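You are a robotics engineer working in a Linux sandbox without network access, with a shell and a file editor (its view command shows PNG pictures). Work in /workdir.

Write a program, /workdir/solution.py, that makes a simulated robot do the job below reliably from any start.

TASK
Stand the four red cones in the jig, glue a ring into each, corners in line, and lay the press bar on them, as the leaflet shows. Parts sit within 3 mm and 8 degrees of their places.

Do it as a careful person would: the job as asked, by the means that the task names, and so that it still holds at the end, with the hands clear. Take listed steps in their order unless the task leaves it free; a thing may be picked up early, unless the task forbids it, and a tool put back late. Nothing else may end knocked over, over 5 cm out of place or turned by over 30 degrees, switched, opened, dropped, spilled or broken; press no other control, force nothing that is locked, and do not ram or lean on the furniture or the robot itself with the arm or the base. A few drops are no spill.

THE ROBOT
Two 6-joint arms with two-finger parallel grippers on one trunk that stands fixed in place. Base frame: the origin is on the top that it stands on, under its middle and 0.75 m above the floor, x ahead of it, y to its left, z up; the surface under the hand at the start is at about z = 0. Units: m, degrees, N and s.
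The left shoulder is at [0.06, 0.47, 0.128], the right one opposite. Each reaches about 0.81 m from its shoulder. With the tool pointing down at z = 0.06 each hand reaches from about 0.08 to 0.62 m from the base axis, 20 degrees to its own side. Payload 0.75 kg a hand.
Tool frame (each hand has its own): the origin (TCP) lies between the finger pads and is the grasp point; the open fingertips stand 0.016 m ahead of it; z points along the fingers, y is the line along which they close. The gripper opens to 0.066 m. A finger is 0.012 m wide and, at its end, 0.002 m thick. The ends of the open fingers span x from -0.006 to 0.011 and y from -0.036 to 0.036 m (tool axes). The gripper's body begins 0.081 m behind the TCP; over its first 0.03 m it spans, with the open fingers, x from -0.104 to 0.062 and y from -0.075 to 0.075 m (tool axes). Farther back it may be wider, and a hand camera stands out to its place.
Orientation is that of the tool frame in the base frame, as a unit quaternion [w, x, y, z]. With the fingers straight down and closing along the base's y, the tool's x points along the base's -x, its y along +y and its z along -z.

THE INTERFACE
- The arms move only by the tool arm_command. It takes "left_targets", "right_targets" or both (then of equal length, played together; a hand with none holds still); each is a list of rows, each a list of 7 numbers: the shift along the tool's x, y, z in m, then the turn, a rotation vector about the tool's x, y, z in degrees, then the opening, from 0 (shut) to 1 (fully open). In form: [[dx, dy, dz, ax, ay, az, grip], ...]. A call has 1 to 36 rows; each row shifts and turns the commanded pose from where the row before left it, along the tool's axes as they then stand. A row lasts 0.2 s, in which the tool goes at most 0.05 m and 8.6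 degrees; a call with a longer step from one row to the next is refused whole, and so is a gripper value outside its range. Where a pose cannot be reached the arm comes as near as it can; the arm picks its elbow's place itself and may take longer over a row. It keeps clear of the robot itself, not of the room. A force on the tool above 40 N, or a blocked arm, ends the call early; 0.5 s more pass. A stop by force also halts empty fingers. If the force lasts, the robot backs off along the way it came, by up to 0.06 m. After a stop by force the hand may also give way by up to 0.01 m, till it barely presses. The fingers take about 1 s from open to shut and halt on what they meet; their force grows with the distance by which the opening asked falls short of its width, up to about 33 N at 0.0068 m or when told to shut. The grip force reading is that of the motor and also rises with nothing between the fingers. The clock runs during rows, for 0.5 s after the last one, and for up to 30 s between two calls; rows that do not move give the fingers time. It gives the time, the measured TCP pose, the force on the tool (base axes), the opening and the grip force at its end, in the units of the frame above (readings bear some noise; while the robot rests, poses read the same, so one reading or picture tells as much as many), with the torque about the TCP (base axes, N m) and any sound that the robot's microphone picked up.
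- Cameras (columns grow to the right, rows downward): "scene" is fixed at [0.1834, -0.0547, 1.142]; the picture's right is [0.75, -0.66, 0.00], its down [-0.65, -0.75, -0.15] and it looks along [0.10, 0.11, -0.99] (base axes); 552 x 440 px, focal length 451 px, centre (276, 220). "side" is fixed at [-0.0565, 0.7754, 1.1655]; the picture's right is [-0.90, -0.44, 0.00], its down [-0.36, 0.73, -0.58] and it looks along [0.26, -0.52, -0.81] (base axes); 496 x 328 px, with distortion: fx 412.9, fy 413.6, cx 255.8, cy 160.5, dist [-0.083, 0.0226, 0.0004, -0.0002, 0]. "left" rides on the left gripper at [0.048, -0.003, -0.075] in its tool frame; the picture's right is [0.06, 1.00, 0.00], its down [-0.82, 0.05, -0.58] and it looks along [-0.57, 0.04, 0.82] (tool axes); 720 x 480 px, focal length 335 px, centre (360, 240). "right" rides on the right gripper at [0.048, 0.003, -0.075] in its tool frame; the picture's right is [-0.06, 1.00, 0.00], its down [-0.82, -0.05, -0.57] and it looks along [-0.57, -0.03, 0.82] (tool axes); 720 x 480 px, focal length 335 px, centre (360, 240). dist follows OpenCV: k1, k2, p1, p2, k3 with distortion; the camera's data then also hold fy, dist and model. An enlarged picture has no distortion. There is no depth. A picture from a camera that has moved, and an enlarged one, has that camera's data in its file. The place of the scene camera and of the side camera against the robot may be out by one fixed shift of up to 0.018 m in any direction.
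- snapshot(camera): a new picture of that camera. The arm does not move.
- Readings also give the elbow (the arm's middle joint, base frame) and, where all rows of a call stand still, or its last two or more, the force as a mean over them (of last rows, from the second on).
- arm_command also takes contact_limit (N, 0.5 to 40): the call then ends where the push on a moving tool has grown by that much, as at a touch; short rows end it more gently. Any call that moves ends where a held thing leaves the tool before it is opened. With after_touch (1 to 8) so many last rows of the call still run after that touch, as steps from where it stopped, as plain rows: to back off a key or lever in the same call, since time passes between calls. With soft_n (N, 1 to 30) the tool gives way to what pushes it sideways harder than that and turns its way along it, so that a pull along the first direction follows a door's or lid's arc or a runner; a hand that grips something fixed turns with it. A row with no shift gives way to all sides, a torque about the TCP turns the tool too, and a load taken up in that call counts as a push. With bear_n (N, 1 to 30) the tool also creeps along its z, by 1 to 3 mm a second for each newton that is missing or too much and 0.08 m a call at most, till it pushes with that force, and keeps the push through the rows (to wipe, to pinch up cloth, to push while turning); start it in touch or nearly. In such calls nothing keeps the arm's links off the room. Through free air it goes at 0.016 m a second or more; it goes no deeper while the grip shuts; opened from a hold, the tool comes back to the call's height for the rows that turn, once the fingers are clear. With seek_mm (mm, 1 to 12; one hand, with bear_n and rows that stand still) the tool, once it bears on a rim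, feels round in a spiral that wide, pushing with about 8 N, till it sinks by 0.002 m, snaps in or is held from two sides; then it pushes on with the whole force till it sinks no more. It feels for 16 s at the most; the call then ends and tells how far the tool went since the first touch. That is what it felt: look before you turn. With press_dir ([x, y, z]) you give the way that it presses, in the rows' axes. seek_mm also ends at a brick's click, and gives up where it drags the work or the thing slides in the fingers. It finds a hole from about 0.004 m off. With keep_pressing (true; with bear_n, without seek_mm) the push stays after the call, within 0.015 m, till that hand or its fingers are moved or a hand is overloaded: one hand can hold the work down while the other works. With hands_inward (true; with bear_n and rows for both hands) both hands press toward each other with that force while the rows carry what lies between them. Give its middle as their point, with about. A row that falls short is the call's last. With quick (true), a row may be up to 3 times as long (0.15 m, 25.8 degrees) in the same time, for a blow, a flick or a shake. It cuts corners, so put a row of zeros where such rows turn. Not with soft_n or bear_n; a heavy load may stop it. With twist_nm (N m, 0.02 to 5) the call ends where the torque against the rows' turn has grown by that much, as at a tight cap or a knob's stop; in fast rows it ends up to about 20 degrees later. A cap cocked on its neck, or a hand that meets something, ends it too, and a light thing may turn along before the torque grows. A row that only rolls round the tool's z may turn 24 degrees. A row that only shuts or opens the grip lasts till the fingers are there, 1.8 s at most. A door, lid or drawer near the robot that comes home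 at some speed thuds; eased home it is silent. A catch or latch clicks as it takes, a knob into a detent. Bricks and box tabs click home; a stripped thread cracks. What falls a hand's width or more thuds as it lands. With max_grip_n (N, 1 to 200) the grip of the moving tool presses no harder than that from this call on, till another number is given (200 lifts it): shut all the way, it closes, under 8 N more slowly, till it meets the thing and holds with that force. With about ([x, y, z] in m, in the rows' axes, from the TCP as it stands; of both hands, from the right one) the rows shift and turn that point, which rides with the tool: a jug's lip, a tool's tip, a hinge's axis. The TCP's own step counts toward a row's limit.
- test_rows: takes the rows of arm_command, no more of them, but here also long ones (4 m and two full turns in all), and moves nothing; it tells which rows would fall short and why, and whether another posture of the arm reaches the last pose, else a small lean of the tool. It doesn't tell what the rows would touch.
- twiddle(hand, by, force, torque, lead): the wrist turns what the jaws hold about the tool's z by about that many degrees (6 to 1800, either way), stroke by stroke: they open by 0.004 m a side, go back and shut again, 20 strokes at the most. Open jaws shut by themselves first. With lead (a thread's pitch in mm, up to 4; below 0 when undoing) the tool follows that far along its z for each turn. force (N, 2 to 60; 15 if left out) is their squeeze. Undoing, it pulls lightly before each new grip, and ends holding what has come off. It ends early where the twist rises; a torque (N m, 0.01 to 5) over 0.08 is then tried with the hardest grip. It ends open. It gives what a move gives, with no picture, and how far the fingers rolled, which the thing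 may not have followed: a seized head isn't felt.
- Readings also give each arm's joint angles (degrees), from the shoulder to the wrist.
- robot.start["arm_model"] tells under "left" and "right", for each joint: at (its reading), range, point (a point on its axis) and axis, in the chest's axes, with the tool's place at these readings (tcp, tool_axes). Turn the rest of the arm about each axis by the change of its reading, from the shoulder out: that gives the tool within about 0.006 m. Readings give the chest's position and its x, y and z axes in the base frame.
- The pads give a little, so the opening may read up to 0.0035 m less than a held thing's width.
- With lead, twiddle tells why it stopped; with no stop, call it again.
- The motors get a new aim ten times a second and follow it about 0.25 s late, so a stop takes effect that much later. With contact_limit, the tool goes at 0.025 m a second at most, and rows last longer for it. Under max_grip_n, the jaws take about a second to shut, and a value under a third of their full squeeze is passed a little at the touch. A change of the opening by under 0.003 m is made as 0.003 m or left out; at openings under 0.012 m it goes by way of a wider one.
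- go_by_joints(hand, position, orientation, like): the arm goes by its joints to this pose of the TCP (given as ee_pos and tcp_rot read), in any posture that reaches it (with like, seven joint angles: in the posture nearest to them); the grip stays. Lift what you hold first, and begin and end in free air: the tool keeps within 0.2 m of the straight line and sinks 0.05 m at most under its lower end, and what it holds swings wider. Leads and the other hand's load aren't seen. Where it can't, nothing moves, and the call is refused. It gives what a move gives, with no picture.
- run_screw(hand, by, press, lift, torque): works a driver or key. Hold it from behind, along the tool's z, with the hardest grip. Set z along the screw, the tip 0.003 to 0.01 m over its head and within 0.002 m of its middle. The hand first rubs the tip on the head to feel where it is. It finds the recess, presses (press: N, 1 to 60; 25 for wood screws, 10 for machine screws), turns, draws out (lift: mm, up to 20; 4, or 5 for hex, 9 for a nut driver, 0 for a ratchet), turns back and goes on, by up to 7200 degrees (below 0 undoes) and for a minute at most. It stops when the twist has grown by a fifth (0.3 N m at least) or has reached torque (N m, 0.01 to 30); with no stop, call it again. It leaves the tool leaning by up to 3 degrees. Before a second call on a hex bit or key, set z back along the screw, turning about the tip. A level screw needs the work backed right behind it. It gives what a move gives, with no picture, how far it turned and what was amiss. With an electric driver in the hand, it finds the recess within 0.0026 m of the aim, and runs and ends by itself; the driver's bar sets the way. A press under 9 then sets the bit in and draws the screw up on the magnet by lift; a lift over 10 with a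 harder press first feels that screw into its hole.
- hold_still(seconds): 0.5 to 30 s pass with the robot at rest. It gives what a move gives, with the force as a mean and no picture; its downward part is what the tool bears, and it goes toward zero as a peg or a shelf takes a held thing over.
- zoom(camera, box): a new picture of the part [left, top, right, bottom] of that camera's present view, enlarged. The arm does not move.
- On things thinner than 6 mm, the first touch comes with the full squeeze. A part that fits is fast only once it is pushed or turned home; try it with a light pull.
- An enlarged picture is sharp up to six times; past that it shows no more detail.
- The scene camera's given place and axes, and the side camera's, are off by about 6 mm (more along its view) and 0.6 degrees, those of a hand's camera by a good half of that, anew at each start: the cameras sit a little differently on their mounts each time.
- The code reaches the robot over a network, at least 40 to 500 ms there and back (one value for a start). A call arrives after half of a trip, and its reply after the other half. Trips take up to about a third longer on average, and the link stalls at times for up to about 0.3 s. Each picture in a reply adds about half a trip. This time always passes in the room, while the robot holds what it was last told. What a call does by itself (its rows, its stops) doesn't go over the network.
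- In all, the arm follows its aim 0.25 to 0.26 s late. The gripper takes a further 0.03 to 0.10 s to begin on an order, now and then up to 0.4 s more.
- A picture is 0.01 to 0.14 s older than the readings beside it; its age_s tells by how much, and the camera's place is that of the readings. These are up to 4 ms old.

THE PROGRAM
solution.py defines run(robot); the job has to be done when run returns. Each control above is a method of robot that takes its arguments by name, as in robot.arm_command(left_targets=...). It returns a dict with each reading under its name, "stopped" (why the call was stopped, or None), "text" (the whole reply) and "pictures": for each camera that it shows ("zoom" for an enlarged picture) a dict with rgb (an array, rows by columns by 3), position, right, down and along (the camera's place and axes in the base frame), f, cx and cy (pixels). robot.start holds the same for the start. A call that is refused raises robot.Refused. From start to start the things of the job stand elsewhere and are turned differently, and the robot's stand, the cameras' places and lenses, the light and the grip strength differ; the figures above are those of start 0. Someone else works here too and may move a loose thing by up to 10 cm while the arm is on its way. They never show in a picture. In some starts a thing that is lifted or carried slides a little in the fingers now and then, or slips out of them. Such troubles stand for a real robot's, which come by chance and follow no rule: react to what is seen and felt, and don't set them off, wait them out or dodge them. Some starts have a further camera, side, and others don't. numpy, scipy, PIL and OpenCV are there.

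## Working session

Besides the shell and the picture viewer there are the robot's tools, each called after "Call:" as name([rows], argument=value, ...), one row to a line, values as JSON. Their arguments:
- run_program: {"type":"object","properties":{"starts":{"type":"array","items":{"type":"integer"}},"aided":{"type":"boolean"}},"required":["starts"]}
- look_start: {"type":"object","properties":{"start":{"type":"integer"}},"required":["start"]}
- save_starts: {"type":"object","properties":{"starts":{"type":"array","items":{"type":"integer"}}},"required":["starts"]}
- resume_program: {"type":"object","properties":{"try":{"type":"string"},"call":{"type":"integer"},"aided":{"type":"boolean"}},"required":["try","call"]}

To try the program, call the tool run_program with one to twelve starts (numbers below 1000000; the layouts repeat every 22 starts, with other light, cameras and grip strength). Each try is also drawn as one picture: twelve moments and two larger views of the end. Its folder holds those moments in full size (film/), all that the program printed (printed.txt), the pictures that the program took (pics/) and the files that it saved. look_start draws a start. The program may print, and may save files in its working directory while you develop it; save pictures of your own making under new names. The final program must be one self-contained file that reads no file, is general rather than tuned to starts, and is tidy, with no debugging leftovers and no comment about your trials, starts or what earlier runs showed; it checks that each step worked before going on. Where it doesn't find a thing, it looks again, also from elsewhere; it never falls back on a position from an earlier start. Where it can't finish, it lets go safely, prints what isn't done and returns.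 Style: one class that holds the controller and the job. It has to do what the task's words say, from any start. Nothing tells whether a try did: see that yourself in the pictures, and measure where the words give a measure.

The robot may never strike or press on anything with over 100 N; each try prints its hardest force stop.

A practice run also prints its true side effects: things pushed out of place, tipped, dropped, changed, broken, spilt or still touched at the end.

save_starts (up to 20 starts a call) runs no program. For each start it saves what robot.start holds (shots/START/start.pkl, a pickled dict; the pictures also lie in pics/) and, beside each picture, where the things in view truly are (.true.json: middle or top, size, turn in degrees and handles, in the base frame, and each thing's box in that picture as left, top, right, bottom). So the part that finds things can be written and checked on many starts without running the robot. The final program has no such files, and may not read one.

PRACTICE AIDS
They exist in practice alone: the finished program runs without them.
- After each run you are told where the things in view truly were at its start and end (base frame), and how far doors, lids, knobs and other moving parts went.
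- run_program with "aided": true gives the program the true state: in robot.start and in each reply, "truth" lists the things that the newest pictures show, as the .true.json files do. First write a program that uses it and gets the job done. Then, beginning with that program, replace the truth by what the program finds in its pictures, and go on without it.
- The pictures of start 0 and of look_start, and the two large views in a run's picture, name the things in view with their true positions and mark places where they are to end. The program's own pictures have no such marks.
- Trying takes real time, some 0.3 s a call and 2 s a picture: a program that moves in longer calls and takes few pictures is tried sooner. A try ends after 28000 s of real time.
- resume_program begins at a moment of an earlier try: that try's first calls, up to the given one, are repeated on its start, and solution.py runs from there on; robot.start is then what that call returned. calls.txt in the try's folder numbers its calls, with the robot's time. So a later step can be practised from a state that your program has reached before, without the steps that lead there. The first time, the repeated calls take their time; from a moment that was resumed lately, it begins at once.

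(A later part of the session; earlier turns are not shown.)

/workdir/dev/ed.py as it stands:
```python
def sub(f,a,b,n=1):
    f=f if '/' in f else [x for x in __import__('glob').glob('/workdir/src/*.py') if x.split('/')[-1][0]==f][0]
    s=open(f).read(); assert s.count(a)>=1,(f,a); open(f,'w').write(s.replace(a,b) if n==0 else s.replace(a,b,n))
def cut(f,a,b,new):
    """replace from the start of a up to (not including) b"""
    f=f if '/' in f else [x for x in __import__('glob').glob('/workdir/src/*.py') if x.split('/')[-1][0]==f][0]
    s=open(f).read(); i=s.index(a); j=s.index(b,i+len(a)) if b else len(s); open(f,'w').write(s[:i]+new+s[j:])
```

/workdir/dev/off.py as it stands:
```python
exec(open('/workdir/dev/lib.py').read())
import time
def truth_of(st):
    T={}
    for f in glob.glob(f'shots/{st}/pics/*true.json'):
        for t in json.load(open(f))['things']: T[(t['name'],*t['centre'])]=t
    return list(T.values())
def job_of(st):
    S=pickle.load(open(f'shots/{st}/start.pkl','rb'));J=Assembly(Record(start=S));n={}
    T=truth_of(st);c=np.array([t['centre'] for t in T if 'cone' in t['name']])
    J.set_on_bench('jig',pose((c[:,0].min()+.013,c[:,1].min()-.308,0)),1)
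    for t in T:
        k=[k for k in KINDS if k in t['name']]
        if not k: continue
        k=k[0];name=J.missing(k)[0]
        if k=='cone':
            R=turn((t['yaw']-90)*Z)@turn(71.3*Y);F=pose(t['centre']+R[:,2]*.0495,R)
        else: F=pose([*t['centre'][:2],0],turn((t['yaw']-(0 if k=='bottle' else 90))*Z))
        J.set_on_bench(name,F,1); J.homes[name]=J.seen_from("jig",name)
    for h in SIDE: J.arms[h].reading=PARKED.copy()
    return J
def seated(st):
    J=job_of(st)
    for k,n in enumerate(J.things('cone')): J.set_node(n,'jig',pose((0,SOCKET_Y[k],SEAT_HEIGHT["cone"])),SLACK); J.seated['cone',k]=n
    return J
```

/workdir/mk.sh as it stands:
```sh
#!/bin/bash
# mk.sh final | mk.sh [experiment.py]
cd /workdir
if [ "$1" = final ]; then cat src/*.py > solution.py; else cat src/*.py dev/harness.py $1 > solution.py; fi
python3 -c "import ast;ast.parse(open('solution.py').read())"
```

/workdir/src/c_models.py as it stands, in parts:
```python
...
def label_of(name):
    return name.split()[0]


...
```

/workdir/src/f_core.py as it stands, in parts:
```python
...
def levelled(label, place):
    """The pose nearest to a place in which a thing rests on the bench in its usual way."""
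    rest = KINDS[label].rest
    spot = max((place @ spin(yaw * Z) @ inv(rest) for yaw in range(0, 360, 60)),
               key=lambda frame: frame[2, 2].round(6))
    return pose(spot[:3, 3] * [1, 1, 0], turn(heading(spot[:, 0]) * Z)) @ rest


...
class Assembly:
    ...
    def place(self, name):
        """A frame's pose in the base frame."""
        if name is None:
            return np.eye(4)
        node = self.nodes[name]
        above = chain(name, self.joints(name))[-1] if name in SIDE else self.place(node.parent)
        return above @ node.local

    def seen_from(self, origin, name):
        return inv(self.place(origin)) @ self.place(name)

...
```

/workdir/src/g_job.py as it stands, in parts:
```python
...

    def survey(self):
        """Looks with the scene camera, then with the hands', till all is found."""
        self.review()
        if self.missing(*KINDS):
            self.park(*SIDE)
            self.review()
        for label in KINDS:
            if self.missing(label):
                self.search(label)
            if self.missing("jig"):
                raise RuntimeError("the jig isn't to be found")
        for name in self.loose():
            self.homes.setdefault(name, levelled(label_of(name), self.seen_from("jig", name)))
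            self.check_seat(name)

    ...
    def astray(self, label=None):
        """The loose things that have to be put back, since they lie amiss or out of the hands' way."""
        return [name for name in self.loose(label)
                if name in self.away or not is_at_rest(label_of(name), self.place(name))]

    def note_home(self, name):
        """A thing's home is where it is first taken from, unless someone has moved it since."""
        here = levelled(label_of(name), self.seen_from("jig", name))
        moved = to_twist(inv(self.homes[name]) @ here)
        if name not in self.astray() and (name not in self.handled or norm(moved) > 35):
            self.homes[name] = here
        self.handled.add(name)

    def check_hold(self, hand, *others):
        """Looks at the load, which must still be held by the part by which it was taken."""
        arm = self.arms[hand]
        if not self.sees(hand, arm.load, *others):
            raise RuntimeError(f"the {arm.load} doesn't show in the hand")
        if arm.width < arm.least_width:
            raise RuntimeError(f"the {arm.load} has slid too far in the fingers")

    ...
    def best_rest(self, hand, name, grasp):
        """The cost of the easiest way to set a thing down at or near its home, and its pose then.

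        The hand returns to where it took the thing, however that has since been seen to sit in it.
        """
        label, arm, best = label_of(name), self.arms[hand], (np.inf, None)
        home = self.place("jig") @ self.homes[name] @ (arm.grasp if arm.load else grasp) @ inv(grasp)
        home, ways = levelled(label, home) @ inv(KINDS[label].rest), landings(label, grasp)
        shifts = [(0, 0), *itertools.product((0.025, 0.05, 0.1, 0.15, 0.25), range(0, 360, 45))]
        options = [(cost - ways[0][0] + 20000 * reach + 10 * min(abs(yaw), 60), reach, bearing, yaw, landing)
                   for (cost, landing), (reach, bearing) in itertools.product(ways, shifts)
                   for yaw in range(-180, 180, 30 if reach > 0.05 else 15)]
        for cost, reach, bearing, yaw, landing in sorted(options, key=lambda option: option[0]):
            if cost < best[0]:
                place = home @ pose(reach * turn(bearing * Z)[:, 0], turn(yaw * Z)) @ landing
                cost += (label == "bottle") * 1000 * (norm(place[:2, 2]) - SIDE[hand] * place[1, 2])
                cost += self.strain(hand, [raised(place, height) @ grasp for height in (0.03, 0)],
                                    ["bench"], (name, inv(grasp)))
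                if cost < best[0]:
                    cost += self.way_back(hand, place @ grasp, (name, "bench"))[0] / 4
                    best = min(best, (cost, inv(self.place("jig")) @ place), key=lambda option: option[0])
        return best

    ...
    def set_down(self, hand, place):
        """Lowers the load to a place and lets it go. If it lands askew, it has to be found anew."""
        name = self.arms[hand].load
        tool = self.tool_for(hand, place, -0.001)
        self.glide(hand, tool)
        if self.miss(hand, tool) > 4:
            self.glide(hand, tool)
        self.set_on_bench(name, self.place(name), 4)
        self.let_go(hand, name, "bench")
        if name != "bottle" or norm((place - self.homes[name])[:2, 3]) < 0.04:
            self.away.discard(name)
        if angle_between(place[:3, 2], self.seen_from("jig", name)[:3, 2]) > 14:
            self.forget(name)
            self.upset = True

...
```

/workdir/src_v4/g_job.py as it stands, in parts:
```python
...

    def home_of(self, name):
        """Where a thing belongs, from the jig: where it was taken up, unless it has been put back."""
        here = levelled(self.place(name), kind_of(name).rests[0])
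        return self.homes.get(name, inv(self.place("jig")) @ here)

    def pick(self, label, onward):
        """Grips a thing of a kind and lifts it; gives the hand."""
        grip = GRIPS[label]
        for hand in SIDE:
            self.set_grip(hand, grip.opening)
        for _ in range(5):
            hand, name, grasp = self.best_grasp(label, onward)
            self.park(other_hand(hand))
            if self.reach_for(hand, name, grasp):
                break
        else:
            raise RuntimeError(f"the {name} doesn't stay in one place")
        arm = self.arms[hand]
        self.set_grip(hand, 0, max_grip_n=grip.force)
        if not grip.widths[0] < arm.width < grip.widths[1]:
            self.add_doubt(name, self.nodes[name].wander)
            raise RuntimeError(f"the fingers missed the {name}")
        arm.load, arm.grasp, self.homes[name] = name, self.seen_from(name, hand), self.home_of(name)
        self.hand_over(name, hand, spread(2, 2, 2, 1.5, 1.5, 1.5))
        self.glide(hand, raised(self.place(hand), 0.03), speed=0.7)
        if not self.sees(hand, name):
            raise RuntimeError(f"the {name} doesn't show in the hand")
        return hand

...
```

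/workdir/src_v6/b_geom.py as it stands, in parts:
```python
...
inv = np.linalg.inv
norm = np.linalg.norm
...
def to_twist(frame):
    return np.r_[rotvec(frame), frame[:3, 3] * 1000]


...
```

```bash
cd /workdir; cat > /tmp/e.py <<'E'
exec(open('/workdir/dev/ed.py').read())
cut('g','    def note_home(','    def check_hold','''    def note_home(self, name):
        """A thing's home is where it is first taken from, unless someone has moved it since."""
        here = levelled(label_of(name), self.seen_from("jig", name))
        moved = norm(to_twist(inv(self.home_of(name)) @ here)) > 35
        if name not in self.astray() and (moved or name not in self.handled):
            self.homes[name] = here
        self.handled.add(name)

''')
sub('g','''    def survey(self):''','''    def home_of(self, name):
        """The pose, from the jig, in which a thing belongs on the bench: at first, where it is found."""
        return self.homes.setdefault(name, levelled(label_of(name), self.seen_from("jig", name)))

    def survey(self):''')
sub('g','''            self.homes.setdefault(name, levelled(label_of(name), self.seen_from("jig", name)))
            self.check_seat''','''            self.home_of(name)
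            self.check_seat''')
sub('g','self.place("jig") @ self.homes[name] @','self.place("jig") @ self.home_of(name) @')
sub('g','norm((place - self.homes[name])[:2, 3])','norm((place - self.home_of(name))[:2, 3])')
E
python3 /tmp/e.py; grep -n "homes" src/*.py; ls shots | tr '\n' ' '; (OMP_NUM_THREADS=1 timeout 560 python3 dev/dry.py /tmp/c1.pkl 0.15 0 1 2 3 4 5 6 7 8 9 10 > /tmp/d1.txt 2>&1 &) ; OMP_NUM_THREADS=1 timeout 560 python3 dev/dry.py /tmp/c2.pkl 0.15 11 12 13 14 15 16 17 18 19 20 21 > /tmp/d2.txt 2>&1; sleep 5; cat /tmp/d1.txt /tmp/d2.txt
```

```text
src/f_core.py:143:        self.seated, self.homes, self.last_seen = {}, {}, {}
src/g_job.py:81:        return self.homes.setdefault(name, levelled(label_of(name), self.seen_from("jig", name)))
src/g_job.py:197:            self.homes[name] = here
0 1 10 11 12 13 14 15 16 17 18 19 2 20 21 22 23 24 25 26 27 28 29 3 30 31 32 33 34 35 36 37 38 39 4 5 6 7 8 9 0 time 508 calls 268 cpu 83 ages [32, 33, 33, 32]
1 time 511 calls 268 cpu 92 ages [34, 31, 33, 33]
2 time 514 calls 268 cpu 86 ages [32, 33, 35, 33]
3 time 514 calls 268 cpu 87 ages [34, 32, 34, 32]
4 time 514 calls 268 cpu 87 ages [34, 34, 33, 31]
5 time 506 calls 268 cpu 83 ages [32, 32, 33, 32]
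11 time 522 calls 268 cpu 92 ages [34, 35, 33, 36]
12 time 532 calls 269 cpu 98 ages [33, 34, 36, 36]
13 time 514 calls 268 cpu 93 ages [34, 35, 33, 32]
14 time 531 calls 268 cpu 107 ages [34, 35, 32, 34]
15 time 567 calls 270 cpu 127 ages [38, 35, 33, 41]
```

```bash
cd /workdir; ./mk.sh
```

```text
(no output)
```

Call:
run_program(starts=[37,40,41,42,43,44,45,46,47,48,49,50])

```text
start 37: the program ran to its end; ended at 808 s after 355 calls; force stops 0; side effects: none; picture: runs/046_start37/film.png
truly, at the start (base frame, m): red cone middle [0.22, 0.334, 0.018], turned 95.0 degrees; cream ring middle [0.216, -0.335, 0.008], turned -80.0 degrees; red cone middle [0.22, 0.446, 0.018], turned 86.0 degrees; cream ring middle [0.02, -0.318, 0.008], turned -59.0 degrees; red cone middle [0.35, 0.336, 0.018], turned 84.0 degrees; cream ring middle [0.125, -0.12, 0.008], turned -112.0 degrees; red cone middle [0.35, 0.444, 0.018], turned 93.0 degrees; cream ring middle [0.41, -0.443, 0.008], turned -89.0 degrees; press bar middle [0.359, 0.036, 0.024], turned -91.0 degrees; gel glue bottle middle [0.372, -0.248, 0.054], turned -70.0 degrees; brown roof middle [0.273, 0.806, 0.05], turned -60.0 degrees
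truly, at the end (base frame, m): red cone middle [0.233, 0.17, 0.067], turned 90.0 degrees; cream ring middle [0.233, 0.07, 0.109], turned -150.0 degrees; red cone middle [0.233, -0.03, 0.067], turned -30.0 degrees; cream ring middle [0.233, -0.129, 0.109], turned 90.0 degrees; red cone middle [0.233, 0.07, 0.067], turned -30.0 degrees; cream ring middle [0.233, -0.029, 0.109], turned -150.0 degrees; red cone middle [0.233, -0.13, 0.067], turned -30.0 degrees; cream ring middle [0.233, 0.171, 0.109], turned -30.0 degrees; press bar middle [0.234, 0.02, 0.141], turned -90.0 degrees; gel glue bottle middle [0.377, -0.248, 0.054], turned -64.0 degrees

start 40: the program ran to its end; ended at 624 s after 334 calls; force stops 0; side effects: none; picture: runs/046_start40/film.png
truly, at the start (base frame, m): red cone middle [0.17, 0.234, 0.018], turned 95.0 degrees; cream ring middle [0.266, -0.38, 0.008], turned 164.0 degrees; red cone middle [0.17, 0.346, 0.018], turned 86.0 degrees; cream ring middle [0.182, -0.615, 0.008], turned 75.0 degrees; red cone middle [0.3, 0.236, 0.018], turned 84.0 degrees; cream ring middle [0.073, -0.135, 0.008], turned -108.0 degrees; red cone middle [0.3, 0.344, 0.018], turned 93.0 degrees; cream ring middle [0.014, -0.328, 0.008], turned -163.0 degrees; press bar middle [0.314, -0.072, 0.024], turned -92.0 degrees; gel glue bottle middle [0.337, -0.369, 0.054], turned -99.0 degrees; brown roof middle [0.223, 0.706, 0.05], turned -60.0 degrees; leaflet middle [0.503, -0.162, 0.133], turned -96.0 degrees; grey battlement middle [0.128, 0.725, 0.029], turned -90.0 degrees
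truly, at the end (base frame, m): red cone middle [0.183, -0.03, 0.067], turned -30.0 degrees; cream ring middle [0.183, 0.07, 0.109], turned -150.0 degrees; red cone middle [0.183, 0.07, 0.067], turned -90.0 degrees; cream ring middle [0.183, -0.03, 0.109], turned 90.0 degrees; red cone middle [0.183, -0.13, 0.067], turned -30.0 degrees; cream ring middle [0.183, -0.13, 0.109], turned 150.0 degrees; red cone middle [0.183, -0.23, 0.067], turned -30.0 degrees; cream ring middle [0.182, -0.231, 0.109], turned 150.0 degrees; press bar middle [0.184, -0.08, 0.141], turned -90.0 degrees; gel glue bottle middle [0.338, -0.368, 0.054], turned -104.0 degrees; brown roof middle [0.223, 0.706, 0.05], turned -60.0 degrees

start 41: the program ran to its end; ended at 600 s after 321 calls; force stops 0; side effects: none; picture: runs/046_start41/film.png
truly, at the start (base frame, m): red cone middle [0.27, 0.284, 0.018], turned 95.0 degrees; cream ring middle [0.1, -0.276, 0.008], turned -127.0 degrees; red cone middle [0.27, 0.396, 0.018], turned 86.0 degrees; cream ring middle [0.113, -0.034, 0.008], turned 179.0 degrees; red cone middle [0.4, 0.286, 0.018], turned 84.0 degrees; cream ring middle [0.571, -0.301, 0.008], turned -8.0 degrees; red cone middle [0.4, 0.394, 0.018], turned 93.0 degrees; cream ring middle [0.414, -0.491, 0.008], turned 25.0 degrees; press bar middle [0.406, -0.03, 0.024], turned -96.0 degrees; gel glue bottle middle [0.363, -0.322, 0.054], turned -107.0 degrees; brown roof middle [0.323, 0.756, 0.05], turned -60.0 degrees; grey battlement middle [0.228, 0.775, 0.029], turned -90.0 degrees
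truly, at the end (base frame, m): red cone middle [0.283, 0.12, 0.067], turned 90.0 degrees; cream ring middle [0.283, -0.08, 0.109], turned -150.0 degrees; red cone middle [0.283, -0.08, 0.067], turned -30.0 degrees; cream ring middle [0.282, 0.12, 0.109], turned 149.0 degrees; red cone middle [0.283, 0.02, 0.067], turned -30.0 degrees; cream ring middle [0.283, -0.181, 0.109], turned 90.0 degrees; red cone middle [0.283, -0.18, 0.067], turned -30.0 degrees; cream ring middle [0.283, 0.02, 0.109], turned 30.0 degrees; press bar middle [0.283, -0.031, 0.141], turned -90.0 degrees; gel glue bottle middle [0.364, -0.32, 0.054], turned -83.0 degrees

start 42: the program ran to its end; ended at 873 s after 376 calls; force stops 0; side effects: none; picture: runs/046_start42/film.png
truly, at the start (base frame, m): red cone middle [0.27, 0.284, 0.018], turned 95.0 degrees; cream ring middle [0.163, -0.332, 0.008], turned 128.0 degrees; red cone middle [0.27, 0.396, 0.018], turned 86.0 degrees; cream ring middle [0.11, -0.081, 0.008], turned 0.0 degrees; red cone middle [0.4, 0.286, 0.018], turned 84.0 degrees; cream ring middle [0.275, -0.361, 0.008], turned -117.0 degrees; red cone middle [0.4, 0.394, 0.018], turned 93.0 degrees; cream ring middle [0.376, -0.445, 0.008], turned 167.0 degrees; press bar middle [0.388, -0.006, 0.024], turned -86.0 degrees; gel glue bottle middle [0.444, -0.339, 0.054], turned -67.0 degrees; brown roof middle [0.323, 0.756, 0.05], turned -60.0 degrees
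truly, at the end (base frame, m): red cone middle [0.283, 0.12, 0.067], turned 90.0 degrees; cream ring middle [0.283, -0.18, 0.109], turned 31.0 degrees; red cone middle [0.283, -0.08, 0.067], turned -30.0 degrees; cream ring middle [0.283, -0.079, 0.109], turned -29.0 degrees; red cone middle [0.283, 0.02, 0.067], turned -30.0 degrees; cream ring middle [0.283, 0.02, 0.109], turned -90.0 degrees; red cone middle [0.283, -0.18, 0.067], turned -30.0 degrees; cream ring middle [0.283, 0.12, 0.109], turned -150.0 degrees; press bar middle [0.284, -0.03, 0.141], turned -90.0 degrees; gel glue bottle middle [0.45, -0.338, 0.054], turned -118.0 degrees
Trouble: something is in the right hand's way

start 43: the program ran to its end; ended at 1495 s after 657 calls; force stops 0; side effects: none; picture: runs/046_start43/film.png
truly, at the start (base frame, m): red cone middle [0.27, 0.234, 0.018], turned 95.0 degrees; cream ring middle [0.193, -0.238, 0.008], turned -85.0 degrees; red cone middle [0.27, 0.346, 0.018], turned 86.0 degrees; cream ring middle [0.298, -0.4, 0.008], turned -38.0 degrees; red cone middle [0.4, 0.236, 0.018], turned 84.0 degrees; cream ring middle [0.169, 0.006, 0.008], turned -128.0 degrees; red cone middle [0.4, 0.344, 0.018], turned 93.0 degrees; cream ring middle [0.198, -0.402, 0.008], turned 180.0 degrees; press bar middle [0.403, -0.068, 0.024], turned -91.0 degrees; gel glue bottle middle [0.483, -0.335, 0.054], turned -94.0 degrees; brown roof middle [0.323, 0.706, 0.05], turned -60.0 degrees
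truly, at the end (base frame, m): red cone middle [0.283, 0.07, 0.067], turned 90.0 degrees; cream ring middle [0.283, -0.129, 0.109], turned 152.0 degrees; red cone middle [0.283, -0.03, 0.067], turned -30.0 degrees; cream ring middle [0.283, 0.07, 0.109], turned -30.0 degrees; red cone middle [0.283, -0.13, 0.067], turned -30.0 degrees; cream ring middle [0.283, -0.03, 0.109], turned 150.0 degrees; red cone middle [0.283, -0.23, 0.067], turned 30.0 degrees; cream ring middle [0.144, -0.447, 0.008], turned 179.0 degrees; press bar middle [0.403, -0.068, 0.024], turned -91.0 degrees; brown roof middle [0.323, 0.706, 0.05], turned -60.0 degrees; gel glue bottle middle [0.483, -0.33, 0.054], turned -97.0 degrees; grey battlement middle [0.228, 0.725, 0.029], turned -90.0 degrees
Trouble: neither hand has a way to take the ring 2
Trouble: neither hand has a way to take the ring 2
Trouble: neither hand has a way to take the ring 2
Trouble: neither hand has a way to take the ring 2
Trouble: neither hand has a way to take the ring 2
Trouble: neither hand has a way to take the ring 2
Trouble: neither hand has a way to take the ring 2
Trouble: neither hand has a way to take the ring 2
Trouble: neither hand has a way to take the ring 2
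Trouble: neither hand has a way to take the ring 2
Trouble: neither hand has a way to take the ring 2
Trouble: neither hand has a way to take the ring 2
Trouble: neither hand has a way to take the ring 2
Trouble: neither hand has a way to take the ring 2
Trouble: neither hand has a way to take the ring 2
Trouble: neither hand has a way to take the ring 2
Trouble: neither hand has a way to take the ring 2
Trouble: neither hand has a way to take the ring 2
Trouble: neither hand has a way to take the ring 2
Trouble: neither hand has a way to take the ring 2
Trouble: neither hand has a way to take the ring 2
Trouble: neither hand has a way to take the ring 2
Trouble: neither hand has a way to take the ring 2
Trouble: neither hand has a way to take the ring 2
Trouble: neither hand has a way to take the ring 2
Trouble: neither hand has a way to take the ring 2
Trouble: neither hand has a way to take the ring 2
Trouble: neither hand has a way to take the ring 2
Trouble: neither hand has a way to take the ring 2
Not done: glue a ring into cone 1
Not done: lay the press bar on the rings
Not done: put the ring 2 back

start 44: the program ran to its end; ended at 650 s after 330 calls; force stops 0; side effects: none; picture: runs/046_start44/film.png
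truly, at the start (base frame, m): red cone middle [0.27, 0.284, 0.018], turned 95.0 degrees; cream ring middle [0.182, -0.262, 0.008], turned 92.0 degrees; red cone middle [0.27, 0.396, 0.018], turned 86.0 degrees; cream ring middle [0.185, -0.372, 0.008], turned -83.0 degrees; red cone middle [0.4, 0.286, 0.018], turned 84.0 degrees; cream ring middle [0.506, -0.364, 0.008], turned 15.0 degrees; red cone middle [0.4, 0.394, 0.018], turned 93.0 degrees; cream ring middle [0.386, -0.395, 0.008], turned 18.0 degrees; press bar middle [0.405, -0.015, 0.024], turned -93.0 degrees; gel glue bottle middle [0.354, -0.291, 0.054], turned -110.0 degrees
truly, at the end (base frame, m): red cone middle [0.283, 0.12, 0.067], turned 90.0 degrees; cream ring middle [0.283, -0.079, 0.109], turned 30.0 degrees; red cone middle [0.283, -0.08, 0.067], turned -30.0 degrees; cream ring middle [0.283, -0.18, 0.109], turned -30.0 degrees; red cone middle [0.283, 0.02, 0.067], turned -30.0 degrees; cream ring middle [0.283, 0.02, 0.109], turned 30.0 degrees; red cone middle [0.283, -0.18, 0.067], turned -30.0 degrees; cream ring middle [0.282, 0.12, 0.109], turned 30.0 degrees; press bar middle [0.283, -0.03, 0.141], turned -90.0 degrees; gel glue bottle middle [0.359, -0.288, 0.054], turned -95.0 degrees

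start 45: the program ran to its end; ended at 669 s after 380 calls; force stops 0; side effects: none; picture: runs/046_start45/film.png
truly, at the start (base frame, m): red cone middle [0.27, 0.234, 0.018], turned 95.0 degrees; cream ring middle [0.316, -0.388, 0.008], turned -51.0 degrees; red cone middle [0.27, 0.346, 0.018], turned 86.0 degrees; cream ring middle [0.214, -0.401, 0.008], turned 120.0 degrees; red cone middle [0.4, 0.236, 0.018], turned 84.0 degrees; cream ring middle [0.147, -0.124, 0.008], turned 174.0 degrees; red cone middle [0.4, 0.344, 0.018], turned 93.0 degrees; cream ring middle [0.514, -0.376, 0.008], turned -126.0 degrees; press bar middle [0.41, -0.066, 0.024], turned -95.0 degrees; gel glue bottle middle [0.389, -0.347, 0.054], turned -95.0 degrees; brown roof middle [0.323, 0.706, 0.05], turned -60.0 degrees; grey battlement middle [0.228, 0.725, 0.029], turned -90.0 degrees; brown roof middle [0.323, 0.818, 0.05], turned -60.0 degrees
truly, at the end (base frame, m): red cone middle [0.283, 0.07, 0.067], turned 90.0 degrees; cream ring middle [0.283, 0.07, 0.109], turned -30.0 degrees; red cone middle [0.283, -0.03, 0.067], turned -30.0 degrees; cream ring middle [0.283, -0.23, 0.109], turned -151.0 degrees; red cone middle [0.283, -0.23, 0.067], turned 30.0 degrees; cream ring middle [0.282, -0.13, 0.109], turned 89.0 degrees; red cone middle [0.283, -0.13, 0.067], turned -30.0 degrees; cream ring middle [0.283, -0.03, 0.109], turned -90.0 degrees; press bar middle [0.282, -0.081, 0.141], turned -90.0 degrees; gel glue bottle middle [0.39, -0.348, 0.054], turned -99.0 degrees; brown roof middle [0.323, 0.706, 0.05], turned -60.0 degrees; grey battlement middle [0.228, 0.725, 0.029], turned -90.0 degrees
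Trouble: something is in the left hand's way

start 46: the program ran to its end; ended at 648 s after 335 calls; force stops 0; side effects: none; picture: runs/046_start46/film.png
truly, at the start (base frame, m): red cone middle [0.27, 0.284, 0.018], turned 95.0 degrees; cream ring middle [0.206, -0.421, 0.008], turned 2.0 degrees; red cone middle [0.27, 0.396, 0.018], turned 86.0 degrees; cream ring middle [0.283, -0.504, 0.008], turned 176.0 degrees; red cone middle [0.4, 0.286, 0.018], turned 84.0 degrees; cream ring middle [0.14, -0.294, 0.008], turned -39.0 degrees; red cone middle [0.4, 0.394, 0.018], turned 93.0 degrees; cream ring middle [0.308, -0.352, 0.008], turned -145.0 degrees; press bar middle [0.404, -0.023, 0.024], turned 90.0 degrees; gel glue bottle middle [0.435, -0.333, 0.054], turned -107.0 degrees
truly, at the end (base frame, m): red cone middle [0.283, 0.12, 0.067], turned 90.0 degrees; cream ring middle [0.283, -0.18, 0.109], turned 89.0 degrees; red cone middle [0.283, -0.08, 0.067], turned -30.0 degrees; cream ring middle [0.283, 0.02, 0.109], turned -149.0 degrees; red cone middle [0.283, 0.02, 0.067], turned -30.0 degrees; cream ring middle [0.283, -0.081, 0.11], turned -154.0 degrees; red cone middle [0.283, -0.18, 0.067], turned -30.0 degrees; cream ring middle [0.283, 0.12, 0.109], turned -150.0 degrees; press bar middle [0.284, -0.031, 0.142], turned 90.0 degrees; gel glue bottle middle [0.436, -0.333, 0.054], turned -54.0 degrees

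start 47: the program ran to its end; ended at 670 s after 340 calls; force stops 0; side effects: none; picture: runs/046_start47/film.png
truly, at the start (base frame, m): red cone middle [0.27, 0.284, 0.018], turned 95.0 degrees; cream ring middle [0.262, -0.551, 0.008], turned -120.0 degrees; red cone middle [0.27, 0.396, 0.018], turned 86.0 degrees; cream ring middle [0.092, -0.165, 0.008], turned 15.0 degrees; red cone middle [0.4, 0.286, 0.018], turned 84.0 degrees; cream ring middle [0.392, -0.394, 0.008], turned 175.0 degrees; red cone middle [0.4, 0.394, 0.018], turned 93.0 degrees; cream ring middle [0.23, -0.387, 0.008], turned -62.0 degrees; press bar middle [0.378, -0.034, 0.024], turned -90.0 degrees; gel glue bottle middle [0.35, -0.31, 0.054], turned -92.0 degrees
truly, at the end (base frame, m): red cone middle [0.283, 0.12, 0.067], turned 90.0 degrees; cream ring middle [0.283, -0.08, 0.109], turned -90.0 degrees; red cone middle [0.283, 0.02, 0.067], turned -30.0 degrees; cream ring middle [0.283, 0.02, 0.109], turned -30.0 degrees; red cone middle [0.283, -0.08, 0.067], turned -30.0 degrees; cream ring middle [0.283, 0.121, 0.109], turned 149.0 degrees; red cone middle [0.283, -0.18, 0.067], turned 30.0 degrees; cream ring middle [0.283, -0.18, 0.109], turned -30.0 degrees; press bar middle [0.283, -0.03, 0.141], turned -90.0 degrees; gel glue bottle middle [0.354, -0.307, 0.054], turned -97.0 degrees

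start 48: the program ran to its end; ended at 615 s after 360 calls; force stops 0; side effects: none; picture: runs/046_start48/film.png
truly, at the start (base frame, m): red cone middle [0.27, 0.284, 0.018], turned 95.0 degrees; cream ring middle [0.13, -0.001, 0.008], turned -94.0 degrees; red cone middle [0.27, 0.396, 0.018], turned 86.0 degrees; cream ring middle [0.151, -0.349, 0.008], turned 12.0 degrees; red cone middle [0.4, 0.286, 0.018], turned 84.0 degrees; cream ring middle [0.25, -0.361, 0.008], turned 41.0 degrees; red cone middle [0.4, 0.394, 0.018], turned 93.0 degrees; cream ring middle [0.337, -0.492, 0.008], turned 22.0 degrees; press bar middle [0.412, -0.024, 0.024], turned -96.0 degrees; gel glue bottle middle [0.447, -0.332, 0.054], turned -122.0 degrees
truly, at the end (base frame, m): red cone middle [0.283, 0.12, 0.067], turned 90.0 degrees; cream ring middle [0.283, -0.08, 0.109], turned -150.0 degrees; red cone middle [0.283, 0.02, 0.067], turned -30.0 degrees; cream ring middle [0.283, -0.18, 0.109], turned 31.0 degrees; red cone middle [0.283, -0.08, 0.067], turned -30.0 degrees; cream ring middle [0.283, 0.12, 0.109], turned 30.0 degrees; red cone middle [0.283, -0.18, 0.067], turned 30.0 degrees; cream ring middle [0.283, 0.021, 0.109], turned 29.0 degrees; press bar middle [0.283, -0.029, 0.141], turned -90.0 degrees; gel glue bottle middle [0.449, -0.327, 0.054], turned -133.0 degrees

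start 49: the program ran to its end; ended at 1579 s after 675 calls; force stops 0; side effects: none; picture: runs/046_start49/film.png
truly, at the start (base frame, m): red cone middle [0.27, 0.284, 0.018], turned 95.0 degrees; cream ring middle [0.442, -0.372, 0.008], turned -110.0 degrees; red cone middle [0.27, 0.396, 0.018], turned 86.0 degrees; cream ring middle [0.137, -0.335, 0.008], turned 98.0 degrees; red cone middle [0.4, 0.286, 0.018], turned 84.0 degrees; cream ring middle [0.255, -0.361, 0.008], turned -62.0 degrees; red cone middle [0.4, 0.394, 0.018], turned 93.0 degrees; cream ring middle [0.35, -0.548, 0.008], turned -20.0 degrees; press bar middle [0.421, -0.013, 0.024], turned -90.0 degrees; gel glue bottle middle [0.4, -0.274, 0.054], turned -92.0 degrees
truly, at the end (base frame, m): red cone middle [0.283, 0.12, 0.067], turned 90.0 degrees; cream ring middle [0.283, 0.12, 0.109], turned -91.0 degrees; red cone middle [0.283, -0.08, 0.067], turned -30.0 degrees; cream ring middle [0.283, 0.021, 0.109], turned -88.0 degrees; red cone middle [0.283, 0.02, 0.067], turned -30.0 degrees; cream ring middle [0.171, -0.407, 0.008], turned -63.0 degrees; red cone middle [0.283, -0.18, 0.067], turned -30.0 degrees; cream ring middle [0.283, -0.08, 0.109], turned 31.0 degrees; press bar middle [0.421, -0.013, 0.024], turned -90.0 degrees; gel glue bottle middle [0.399, -0.27, 0.054], turned -82.0 degrees
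Trouble: neither hand has a way to take the ring 3
Trouble: neither hand has a way to take the ring 3
Trouble: neither hand has a way to take the ring 3
Trouble: neither hand has a way to take the ring 3
Trouble: neither hand has a way to take the ring 3
Trouble: neither hand has a way to take the ring 3
Trouble: neither hand has a way to take the ring 3
Trouble: neither hand has a way to take the ring 3
Trouble: neither hand has a way to take the ring 3
Trouble: neither hand has a way to take the ring 3
Trouble: neither hand has a way to take the ring 3
Trouble: neither hand has a way to take the ring 3
Trouble: neither hand has a way to take the ring 3
Trouble: neither hand has a way to take the ring 3
Trouble: neither hand has a way to take the ring 3
Trouble: neither hand has a way to take the ring 3
Trouble: neither hand has a way to take the ring 3
Trouble: neither hand has a way to take the ring 3
Trouble: neither hand has a way to take the ring 3
Trouble: neither hand has a way to take the ring 3
Trouble: neither hand has a way to take the ring 3
Trouble: neither hand has a way to take the ring 3
Trouble: neither hand has a way to take the ring 3
Trouble: neither hand has a way to take the ring 3
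Trouble: neither hand has a way to take the ring 3
Trouble: neither hand has a way to take the ring 3
Trouble: neither hand has a way to take the ring 3
Trouble: neither hand has a way to take the ring 3
Trouble: neither hand has a way to take the ring 3
Not done: glue a ring into cone 1
Not done: lay the press bar on the rings
Not done: put the ring 3 back

start 50: the program ran to its end; ended at 773 s after 398 calls; force stops 0; side effects: none; picture: runs/046_start50/film.png
truly, at the start (base frame, m): red cone middle [0.27, 0.234, 0.018], turned 95.0 degrees; cream ring middle [0.082, -0.274, 0.008], turned -137.0 degrees; red cone middle [0.27, 0.346, 0.018], turned 86.0 degrees; cream ring middle [0.525, -0.454, 0.008], turned 98.0 degrees; red cone middle [0.4, 0.236, 0.018], turned 84.0 degrees; cream ring middle [0.346, -0.396, 0.008], turned 36.0 degrees; red cone middle [0.4, 0.344, 0.018], turned 93.0 degrees; cream ring middle [0.182, -0.186, 0.008], turned -79.0 degrees; press bar middle [0.428, -0.056, 0.024], turned -94.0 degrees; gel glue bottle middle [0.538, -0.293, 0.054], turned -105.0 degrees; brown roof middle [0.323, 0.706, 0.05], turned -60.0 degrees; grey battlement middle [0.228, 0.725, 0.029], turned -90.0 degrees
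truly, at the end (base frame, m): red cone middle [0.283, -0.13, 0.067], turned -30.0 degrees; cream ring middle [0.283, -0.13, 0.109], turned -150.0 degrees; red cone middle [0.283, -0.03, 0.067], turned -30.0 degrees; cream ring middle [0.283, -0.029, 0.109], turned 148.0 degrees; red cone middle [0.283, 0.07, 0.067], turned 90.0 degrees; cream ring middle [0.283, 0.07, 0.109], turned 90.0 degrees; red cone middle [0.283, -0.23, 0.067], turned 30.0 degrees; cream ring middle [0.284, -0.23, 0.109], turned -150.0 degrees; press bar middle [0.283, -0.079, 0.141], turned -90.0 degrees; brown roof middle [0.323, 0.706, 0.05], turned -60.0 degrees; grey battlement middle [0.228, 0.725, 0.029], turned -90.0 degrees
Trouble: the right arm can't reach there
Trouble: the ring 2 doesn't sit right
Trouble: the fingers missed the ring 2
```

```bash
cd /workdir; for s in 42 46 41; do echo start $s; ./lg 046_start$s 200 | grep -E 'grasp .* bottle| rest |== set_down|grip .*19|FOUND|FORGET|TROUBLE' | awk '/ rest /{l=$0;next} /set_down/{print l} {print}' | cut -c1-150 | head -24; done; for s in 43 49; do echo start $s; ./lg 046_start$s 200 | grep -E 'grasp .* ring|FOUND|FORGET|TROUBLE|spot .* ring' | head -24; done
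```

```text
start 42
[111 205s] grasp right bottle [448.07 -338.86 0.01] head 89 slant 68 on thing 68 at 48 tips 34 cpu 16.8
[120 249s] grip right 0 {'max_grip_n': 19} 0.0215 17.8
[143 313s] !! TROUBLE something is in the right hand's way
[147 324s] rest right bottle c5 [0. -0. 6. -2. -1. 0.] cpu 0.0
[147 324s] == set_down ['right']
[152 336s] grasp right bottle [444.77 -338.86 0.] head 100 slant 68 on thing 68 at 48 tips 34 cpu 17.6
[159 372s] grip right 0 {'max_grip_n': 19} 0.02 17.3
[172 404s] rest right bottle c19 [0. -0. 2. 0. 1. 1.] cpu 0.0
[173 404s] == set_down ['right']
[200 446s] grasp right bottle [444.74 -342.66 0.01] head 66 slant 68 on thing 68 at 48 tips 34 cpu 14.4
[207 483s] grip right 0 {'max_grip_n': 19} 0.0208 17.7
[222 522s] rest right bottle c2 [0. -0. 13. -4. 1. 1.] cpu 0.0
[223 522s] == set_down ['right']
[246 562s] grasp right bottle [447.84 -341.28 0.01] head 77 slant 68 on thing 68 at 48 tips 34 cpu 14.1
[254 597s] grip right 0 {'max_grip_n': 19} 0.0205 17.8
[271 638s] rest right bottle c0 [0. -0. -0. -3. 3. 1.] cpu 0.0
[272 638s] == set_down ['right']
[297 683s] grasp right bottle [453.65 -336.03 0.] head 64 slant 68 on thing 68 at 48 tips 34 cpu 24.9
[304 728s] grip right 0 {'max_grip_n': 19} 0.0205 17.3
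[317 762s] rest right bottle c9 [0. -0. 0. 1. 3. 1.] cpu 0.0
[318 762s] == set_down ['right']
start 46
[117 189s] grasp right bottle [436.11 -333.61 0.05] head 107 slant 68 on thing 68 at 48 tips 34 cpu 16.9
[125 229s] grip right 0 {'max_grip_n': 19} 0.0241 16.8
[138 260s] rest right bottle c1 [0. 0. -0. 1. 0. 0.] cpu 0.0
[139 260s] == set_down ['right']
[164 292s] grasp right bottle [436.95 -331.08 0.] head 108 slant 68 on thing 68 at 48 tips 34 cpu 14.7
[171 322s] grip right 0 {'max_grip_n': 19} 0.0201 17.5
[186 354s] rest right bottle c3 [0. 0. -0. -0. -0. 0.] cpu 0.0
[187 354s] == set_down ['right']
[209 388s] grasp right bottle [439.43 -330.57 0.] head 108 slant 68 on thing 68 at 48 tips 34 cpu 14.7
[216 418s] grip right 0 {'max_grip_n': 19} 0.0206 16.9
[230 450s] rest right bottle c2 [0. 0. -9. 5. -5. 1.] cpu 0.0
[231 450s] == set_down ['right']
[255 486s] grasp right bottle [441.65 -321.87 -0.] head 114 slant 68 on thing 68 at 48 tips 34 cpu 27.3
[262 529s] grip right 0 {'max_grip_n': 19} 0.0202 17.8
[274 558s] rest right bottle c52 [0. 0. 1. 0. 0. 1.] cpu 0.0
[275 558s] == set_down ['right']
start 41
[112 155s] grasp right bottle [370.8 -322.21 0.01] head 94 slant 68 on thing 68 at 48 tips 34 cpu 16.2
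[121 196s] grip right 0 {'max_grip_n': 19} 0.0211 16.6
[137 228s] rest right bottle c13 [0. 0. -1. -0. 1. 0.] cpu 0.0
[138 228s] == set_down ['right']
[159 260s] grasp right bottle [370.67 -320.59 0.] head 103 slant 68 on thing 68 at 48 tips 34 cpu 13.4
[167 290s] grip right 0 {'max_grip_n': 19} 0.0213 17.5
[181 318s] rest right bottle c0 [0. 0. -2. 1. 2. 0.] cpu 0.0
[182 318s] == set_down ['right']
[204 350s] grasp right bottle [370.7 -320.21 0.01] head 101 slant 68 on thing 68 at 48 tips 34 cpu 15.2
[211 380s] grip right 0 {'max_grip_n': 19} 0.0208 16.3
[224 409s] rest right bottle c0 [0. 0. 14. 5. 1. 0.] cpu 0.0
[225 409s] == set_down ['right']
[247 441s] grasp right bottle [369.85 -316.45 0.] head 118 slant 68 on thing 68 at 48 tips 34 cpu 27.3
[254 484s] grip right 0 {'max_grip_n': 19} 0.0205 16.6
[266 514s] rest right bottle c3 [-0. 0. -1. -2. -1. 0.] cpu 0.0
[267 514s] == set_down ['right']
start 43
[16 4s] spot scene ring [190. -408.] 0.98 80 m 0.47
[17 4s] spot scene ring [294. -404.] 0.97 78 m 0.45
[18 4s] spot scene ring [162. 4.] 1.00 80 m 0.47
[19 4s] spot scene ring [186. -244.] 1.00 80 m 0.40
[144 225s] grasp right ring 3 [308.31 -405.82 0.03] head 82 slant 15 on thing 15 at 27 tips 9 cpu 1.5
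[195 308s] grasp right ring 1 [179.28 1.7 0.04] head 172 slant 0 on thing 0 at 25 tips 9 cpu 2.1
[241 392s] grasp right ring 4 [202.83 -242.91 0.02] head 35 slant 15 on thing 15 at 24 tips 9 cpu 1.2
[284 495s] grasp right ring 2 [207.57 -406.74 -0.04] head 180 slant 15 on thing 15 at 24 tips 9 cpu 0.6
[289 505s] !! TROUBLE neither hand has a way to take the ring 2
[293 510s] !! TROUBLE neither hand has a way to take the ring 2
[295 518s] !! TROUBLE neither hand has a way to take the ring 2
[297 524s] !! TROUBLE neither hand has a way to take the ring 2
[299 530s] !! TROUBLE neither hand has a way to take the ring 2
[327 608s] !! TROUBLE neither hand has a way to take the ring 2
[331 614s] !! TROUBLE neither hand has a way to take the ring 2
[357 693s] !! TROUBLE neither hand has a way to take the ring 2
[361 699s] !! TROUBLE neither hand has a way to take the ring 2
[387 771s] !! TROUBLE neither hand has a way to take the ring 2
[391 778s] !! TROUBLE neither hand has a way to take the ring 2
[419 850s] !! TROUBLE neither hand has a way to take the ring 2
[423 857s] !! TROUBLE neither hand has a way to take the ring 2
[447 927s] !! TROUBLE neither hand has a way to take the ring 2
[451 934s] !! TROUBLE neither hand has a way to take the ring 2
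[475 1004s] !! TROUBLE neither hand has a way to take the ring 2
start 49
[16 5s] spot scene ring [446. -368.] 1.00 80 m 0.53
[17 5s] spot scene ring [262. -360.] 1.00 80 m 0.49
[18 5s] spot scene ring [142. -332.] 1.00 80 m 0.51
[19 5s] spot scene ring [406. -268.] 0.01 1 m 0.01
[20 5s] spot scene ring [266. -236.] 0.00 0 m 0.00
[21 5s] spot scene ring [270. -24.] 0.03 1 m 0.01
[26 5s] spot scene ring [282. -232.] 0.05 2 m 0.02
[27 5s] spot scene ring [302. -16.] 0.04 1 m 0.03
[32 18s] spot right ring [462. -396.] 0.95 57 m 0.55
[41 32s] spot right ring [174. -324.] 0.97 60 m 0.61
[171 262s] grasp right ring 1 [444.31 -368.53 0.01] head 71 slant 30 on thing 30 at 27 tips 9 cpu 1.2
[219 353s] grasp right ring 3 [256.33 -359.32 0.05] head 119 slant 15 on thing 15 at 27 tips 9 cpu 1.6
[224 364s] FORGET ring 3
[226 364s] spot right ring [170. -404.] 0.93 185 m 0.50
[226 364s] grasp right ring 4 [138.57 -334.71 0.] head -82 slant 28 on thing 28 at 23 tips 8 cpu 1.0
[244 392s] FORGET ring 2
[246 392s] spot scene ring [354. -548.] 1.00 80 m 0.48
[268 460s] grasp right ring 2 [353.03 -545.92 -0.] head 40 slant 0 on thing 0 at 25 tips 9 cpu 1.7
[310 563s] !! TROUBLE neither hand has a way to take the ring 3
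[314 570s] !! TROUBLE neither hand has a way to take the ring 3
[317 577s] !! TROUBLE neither hand has a way to take the ring 3
[320 582s] !! TROUBLE neither hand has a way to take the ring 3
[322 588s] !! TROUBLE neither hand has a way to take the ring 3
[347 665s] !! TROUBLE neither hand has a way to take the ring 3
```

```bash
cd /workdir; ./lg 046_start43 200 | sed -n '/^\[28[3-9]/,/^\[300/p' | cut -c1-170 | head -50; ls runs/046_start43/o28* runs/046_start43/o29*; ls runs/046_start49/o22*
```

```text
[283 493s] r q [-8. 31. 109. 78. 70. -136.] dq [-0.2 4.9 -0.1 1.7 -0.3 -5.2] e [-0.18 -0.27 0.07 0.29 0.21 0.38] flip [0 0 -1 0 0 0] mm [0.7 -1. 2.7] w 20.8
[283 493s] AT bottle [200.62 -104.98 -5.77] rot [0.26 -0.06 90.43] miss 3.4 F [-4.2, 0.5, 5.0]
[284 495s] grip right 0.066 {} 0.0656 0.0
[284 495s] == pick ['ring']
[284 495s] grasp right ring 2 [207.57 -406.74 -0.04] head 180 slant 15 on thing 15 at 24 tips 9 cpu 0.6
[284 495s] route 84 gap 33 cpu 0.1
[285 500s] r q [15. -17. 135. 4. 77. 14.] dq [22.9 -48.5 26.4 -73.9 6.2 151.] e [-0.1 -0.02 -0.31 0.08 0.49 -0.06] flip [1 0 1 -1 1 1] mm [0.2 0. 1.7] w 65.6
[286 500s] fit right ring 2 sh 1.00 n 131 odd 1 d [0.2 0. -0.1 -0.5 2.3 0.1] local 
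[287 502s] r q [17. -14. 142. 5. 66. 15.] dq [1.4 3.1 7. 0.6 -10.4 0.3] e [0.16 0.02 0.11 -0.28 -0.26 0.35] flip [0 0 0 1 -1 0] mm [0.2 -0.4 -0.7] w 65.6
[288 502s] fit right ring 2 sh 0.64 n 60 odd 1870 d [0.1 -0.1 -0.1 -64.8 -10.9 -0.1] local 
[289 505s] r q [15. -17. 136. 4. 76. 14.] dq [-1. -3.3 -6.6 -0.2 10. -0.3] e [-0.44 -0.37 0.25 0.07 0.21 -0.47] flip [-1 -1 -1 -1 1 -1] mm [-1.5 -1.6 0.5] w 65.6
[289 505s] !! TROUBLE neither hand has a way to take the ring 2
[289 505s] == recover []
[290 507s] route 36 gap 31 cpu 0.0
[291 510s] r q [0. -22. 83. 0. 112. 0.] dq [-15.4 -4.5 -53.6 -4.5 35.7 -14.1] e [0.36 -0.08 0.57 0.31 -0.24 0.12] flip [0 0 0 0 0 0] mm [-0. 2.5 -2.4] w 65.6
[291 510s] CHECKPOINT 291_recover call 291
 offsets {'left': array([0.99, -0.37, -0.4 , -3.55, -2.37, -0.17]), 'right': array([0.39, -0.11, 0.22, -2.27, -2.7 , 0.35])}
[292 510s] fit scene jig sh 0.75 n 110 odd 0 d [0. 0. 0. -0. 0. 0.] local 
[292 510s] fit scene bar sh 0.91 n 106 odd 0 d [-0. -0. 0.1 0.2 -0. 0.] local 
[292 510s] fit scene ring 2 sh 0.70 n 31 odd 1 d [0. 0. 0. -2.1 -0.3 0.] local 
[292 510s] MISS scene camera bottle
[293 510s] fit scene bottle sh 0.74 n 60 odd 1 d [0. 0. -0.4 -2.5 -2.4 0.1] local 
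[293 510s] == put_back ['ring', 0]
[293 510s] == pick ['ring']
[293 510s] !! TROUBLE neither hand has a way to take the ring 2
[293 510s] == recover []
[294 518s] CHECKPOINT 294_recover call 294
 offsets {'left': array([0.99, -0.38, -0.38, -3.55, -2.37, -0.17]), 'right': array([0.4 , -0.12, 0.23, -2.27, -2.71, 0.35])}
[295 518s] fit scene jig sh 0.75 n 109 odd 0 d [0. 0. -0. -0. 0. 0.] local 
[295 518s] fit scene bar sh 0.93 n 108 odd 0 d [-0. -0. -0. 0. -0. 0.] local 
[295 518s] fit scene ring 2 sh 0.68 n 30 odd 1 d [-0. 0. 0. -1.7 -0.5 0.] local 
[295 518s] fit scene bottle sh 0.62 n 25 odd 0 d [-0. 0. -0. 0.1 -0. -0.] local 
[295 518s] == put_back ['ring', 1]
[295 518s] == pick ['ring']
[295 518s] !! TROUBLE neither hand has a way to take the ring 2
[295 518s] == recover []
[296 524s] CHECKPOINT 296_recover call 296
 offsets {'left': array([0.99, -0.38, -0.38, -3.55, -2.37, -0.17]), 'right': array([0.4 , -0.13, 0.24, -2.27, -2.71, 0.35])}
[297 524s] fit scene jig sh 0.76 n 111 odd 0 d [0. 0. 0. -0. 0. 0.] local 
[297 524s] fit scene bar sh 0.92 n 107 odd 0 d [-0. -0. -0. -0. -0. 0.] local 
[297 524s] fit scene ring 2 sh 0.68 n 30 odd 0 d [-0. 0. -0. -0.9 -0.3 0.] local 
[297 524s] fit scene bottle sh 0.65 n 26 odd 0 d [-0. 0. -0. 0.2 -0.1 -0.] local 
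[297 524s] == put_back ['ring', 2]
[297 524s] == pick ['ring']
[297 524s] !! TROUBLE neither hand has a way to take the ring 2
[297 524s] == recover []
[298 530s] CHECKPOINT 298_recover call 298
 offsets {'left': array([0.99, -0.38, -0.38, -3.55, -2.37, -0.17]), 'right': array([0.4 , -0.13, 0.24, -2.27, -2.71, 0.35])}
[299 530s] fit scene jig sh 0.74 n 108 odd 0 d [0. 0. 0. -0. 0. 0.] local 
[299 530s] fit scene bar sh 0.92 n 107 odd 0 d [-0. -0. 0. 0. -0. 0.] local 
runs/046_start43/o281_right.jpg
runs/046_start43/o282_scene.jpg
runs/046_start43/o286_right.jpg
runs/046_start43/o288_right.jpg
runs/046_start43/o292_scene.jpg
runs/046_start43/o293_scene.jpg
runs/046_start43/o295_scene.jpg
runs/046_start43/o297_scene.jpg
runs/046_start43/o299_scene.jpg
runs/046_start49/o221_right.jpg
runs/046_start49/o223_right.jpg
runs/046_start49/o228_right.jpg
```

View /workdir/runs/046_start43/film.png

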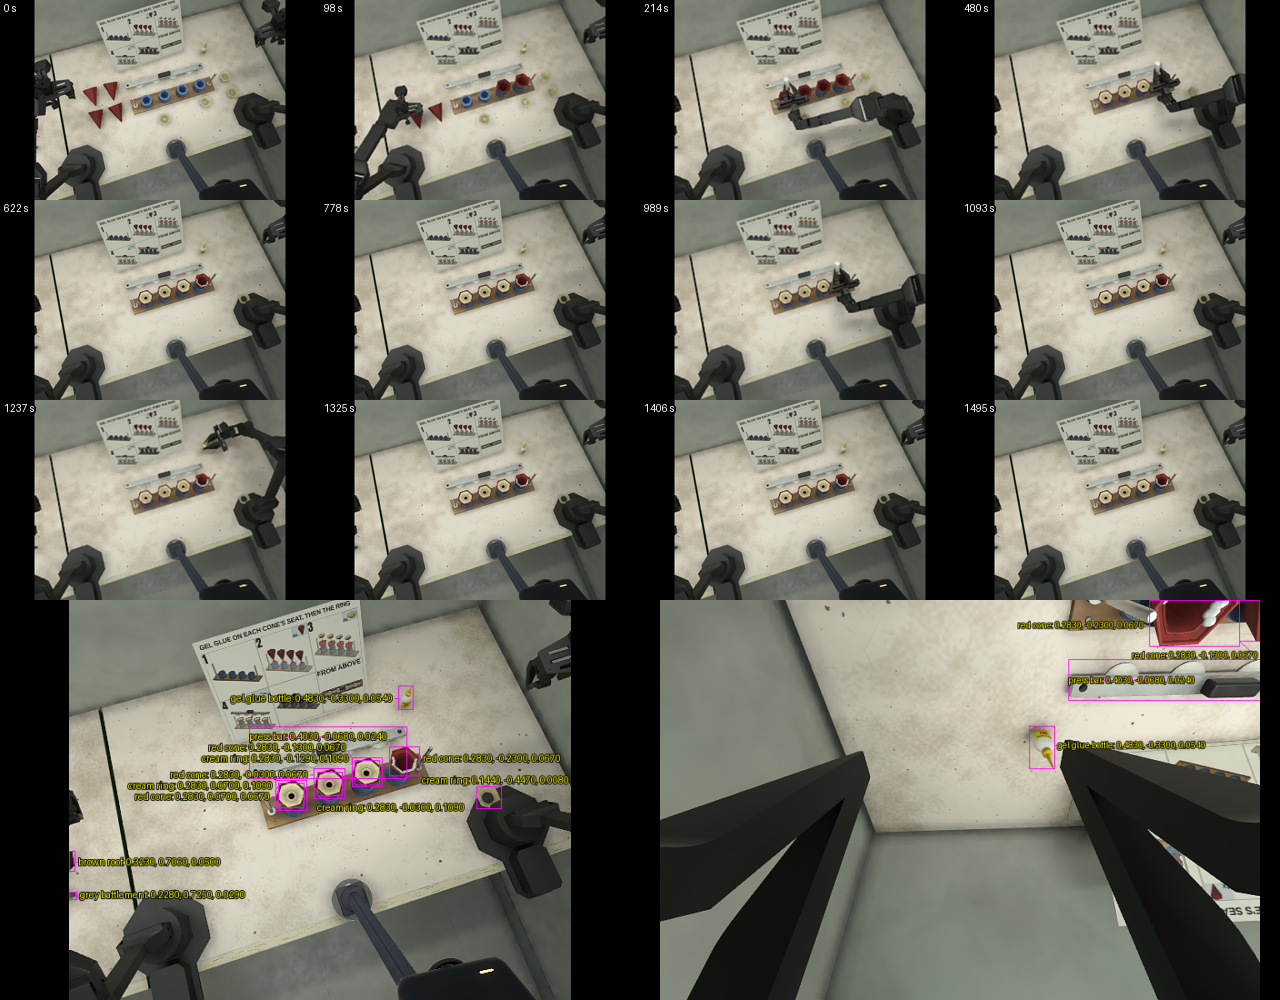

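```bash
cd /workdir; python3 - <<'E'
import cv2,numpy as np,glob
fs=['runs/046_start43/o288_right.jpg','runs/046_start49/o228_right.jpg']
ims=[cv2.imread(f) for f in fs]
s=cv2.imread(sorted(glob.glob('runs/046_start43/film/*'))[-1]); print(s.shape)
cv2.imwrite('/tmp/a.png',np.hstack(ims))
E
ls runs/046_start49/pics | grep -E '^22|^31'; ls runs/046_start43/pics | grep -E '^2[89]'
```

```text
(400, 640, 3)
220_right.json
220_right.png
221_scene.json
221_scene.png
222_zoom.json
222_zoom.png
223_zoom.json
223_zoom.png
224_zoom.json
224_zoom.png
227_right.json
227_right.png
229_right.json
229_right.png
310_right.json
310_right.png
312_right.json
312_right.png
315_right.json
315_right.png
317_right.json
317_right.png
319_right.json
319_right.png
282_right.json
282_right.png
285_right.json
285_right.png
287_right.json
287_right.png
291_right.json
291_right.png
292_scene.json
292_scene.png
293_zoom.json
293_zoom.png
296_right.json
296_right.png
298_right.json
298_right.png
```

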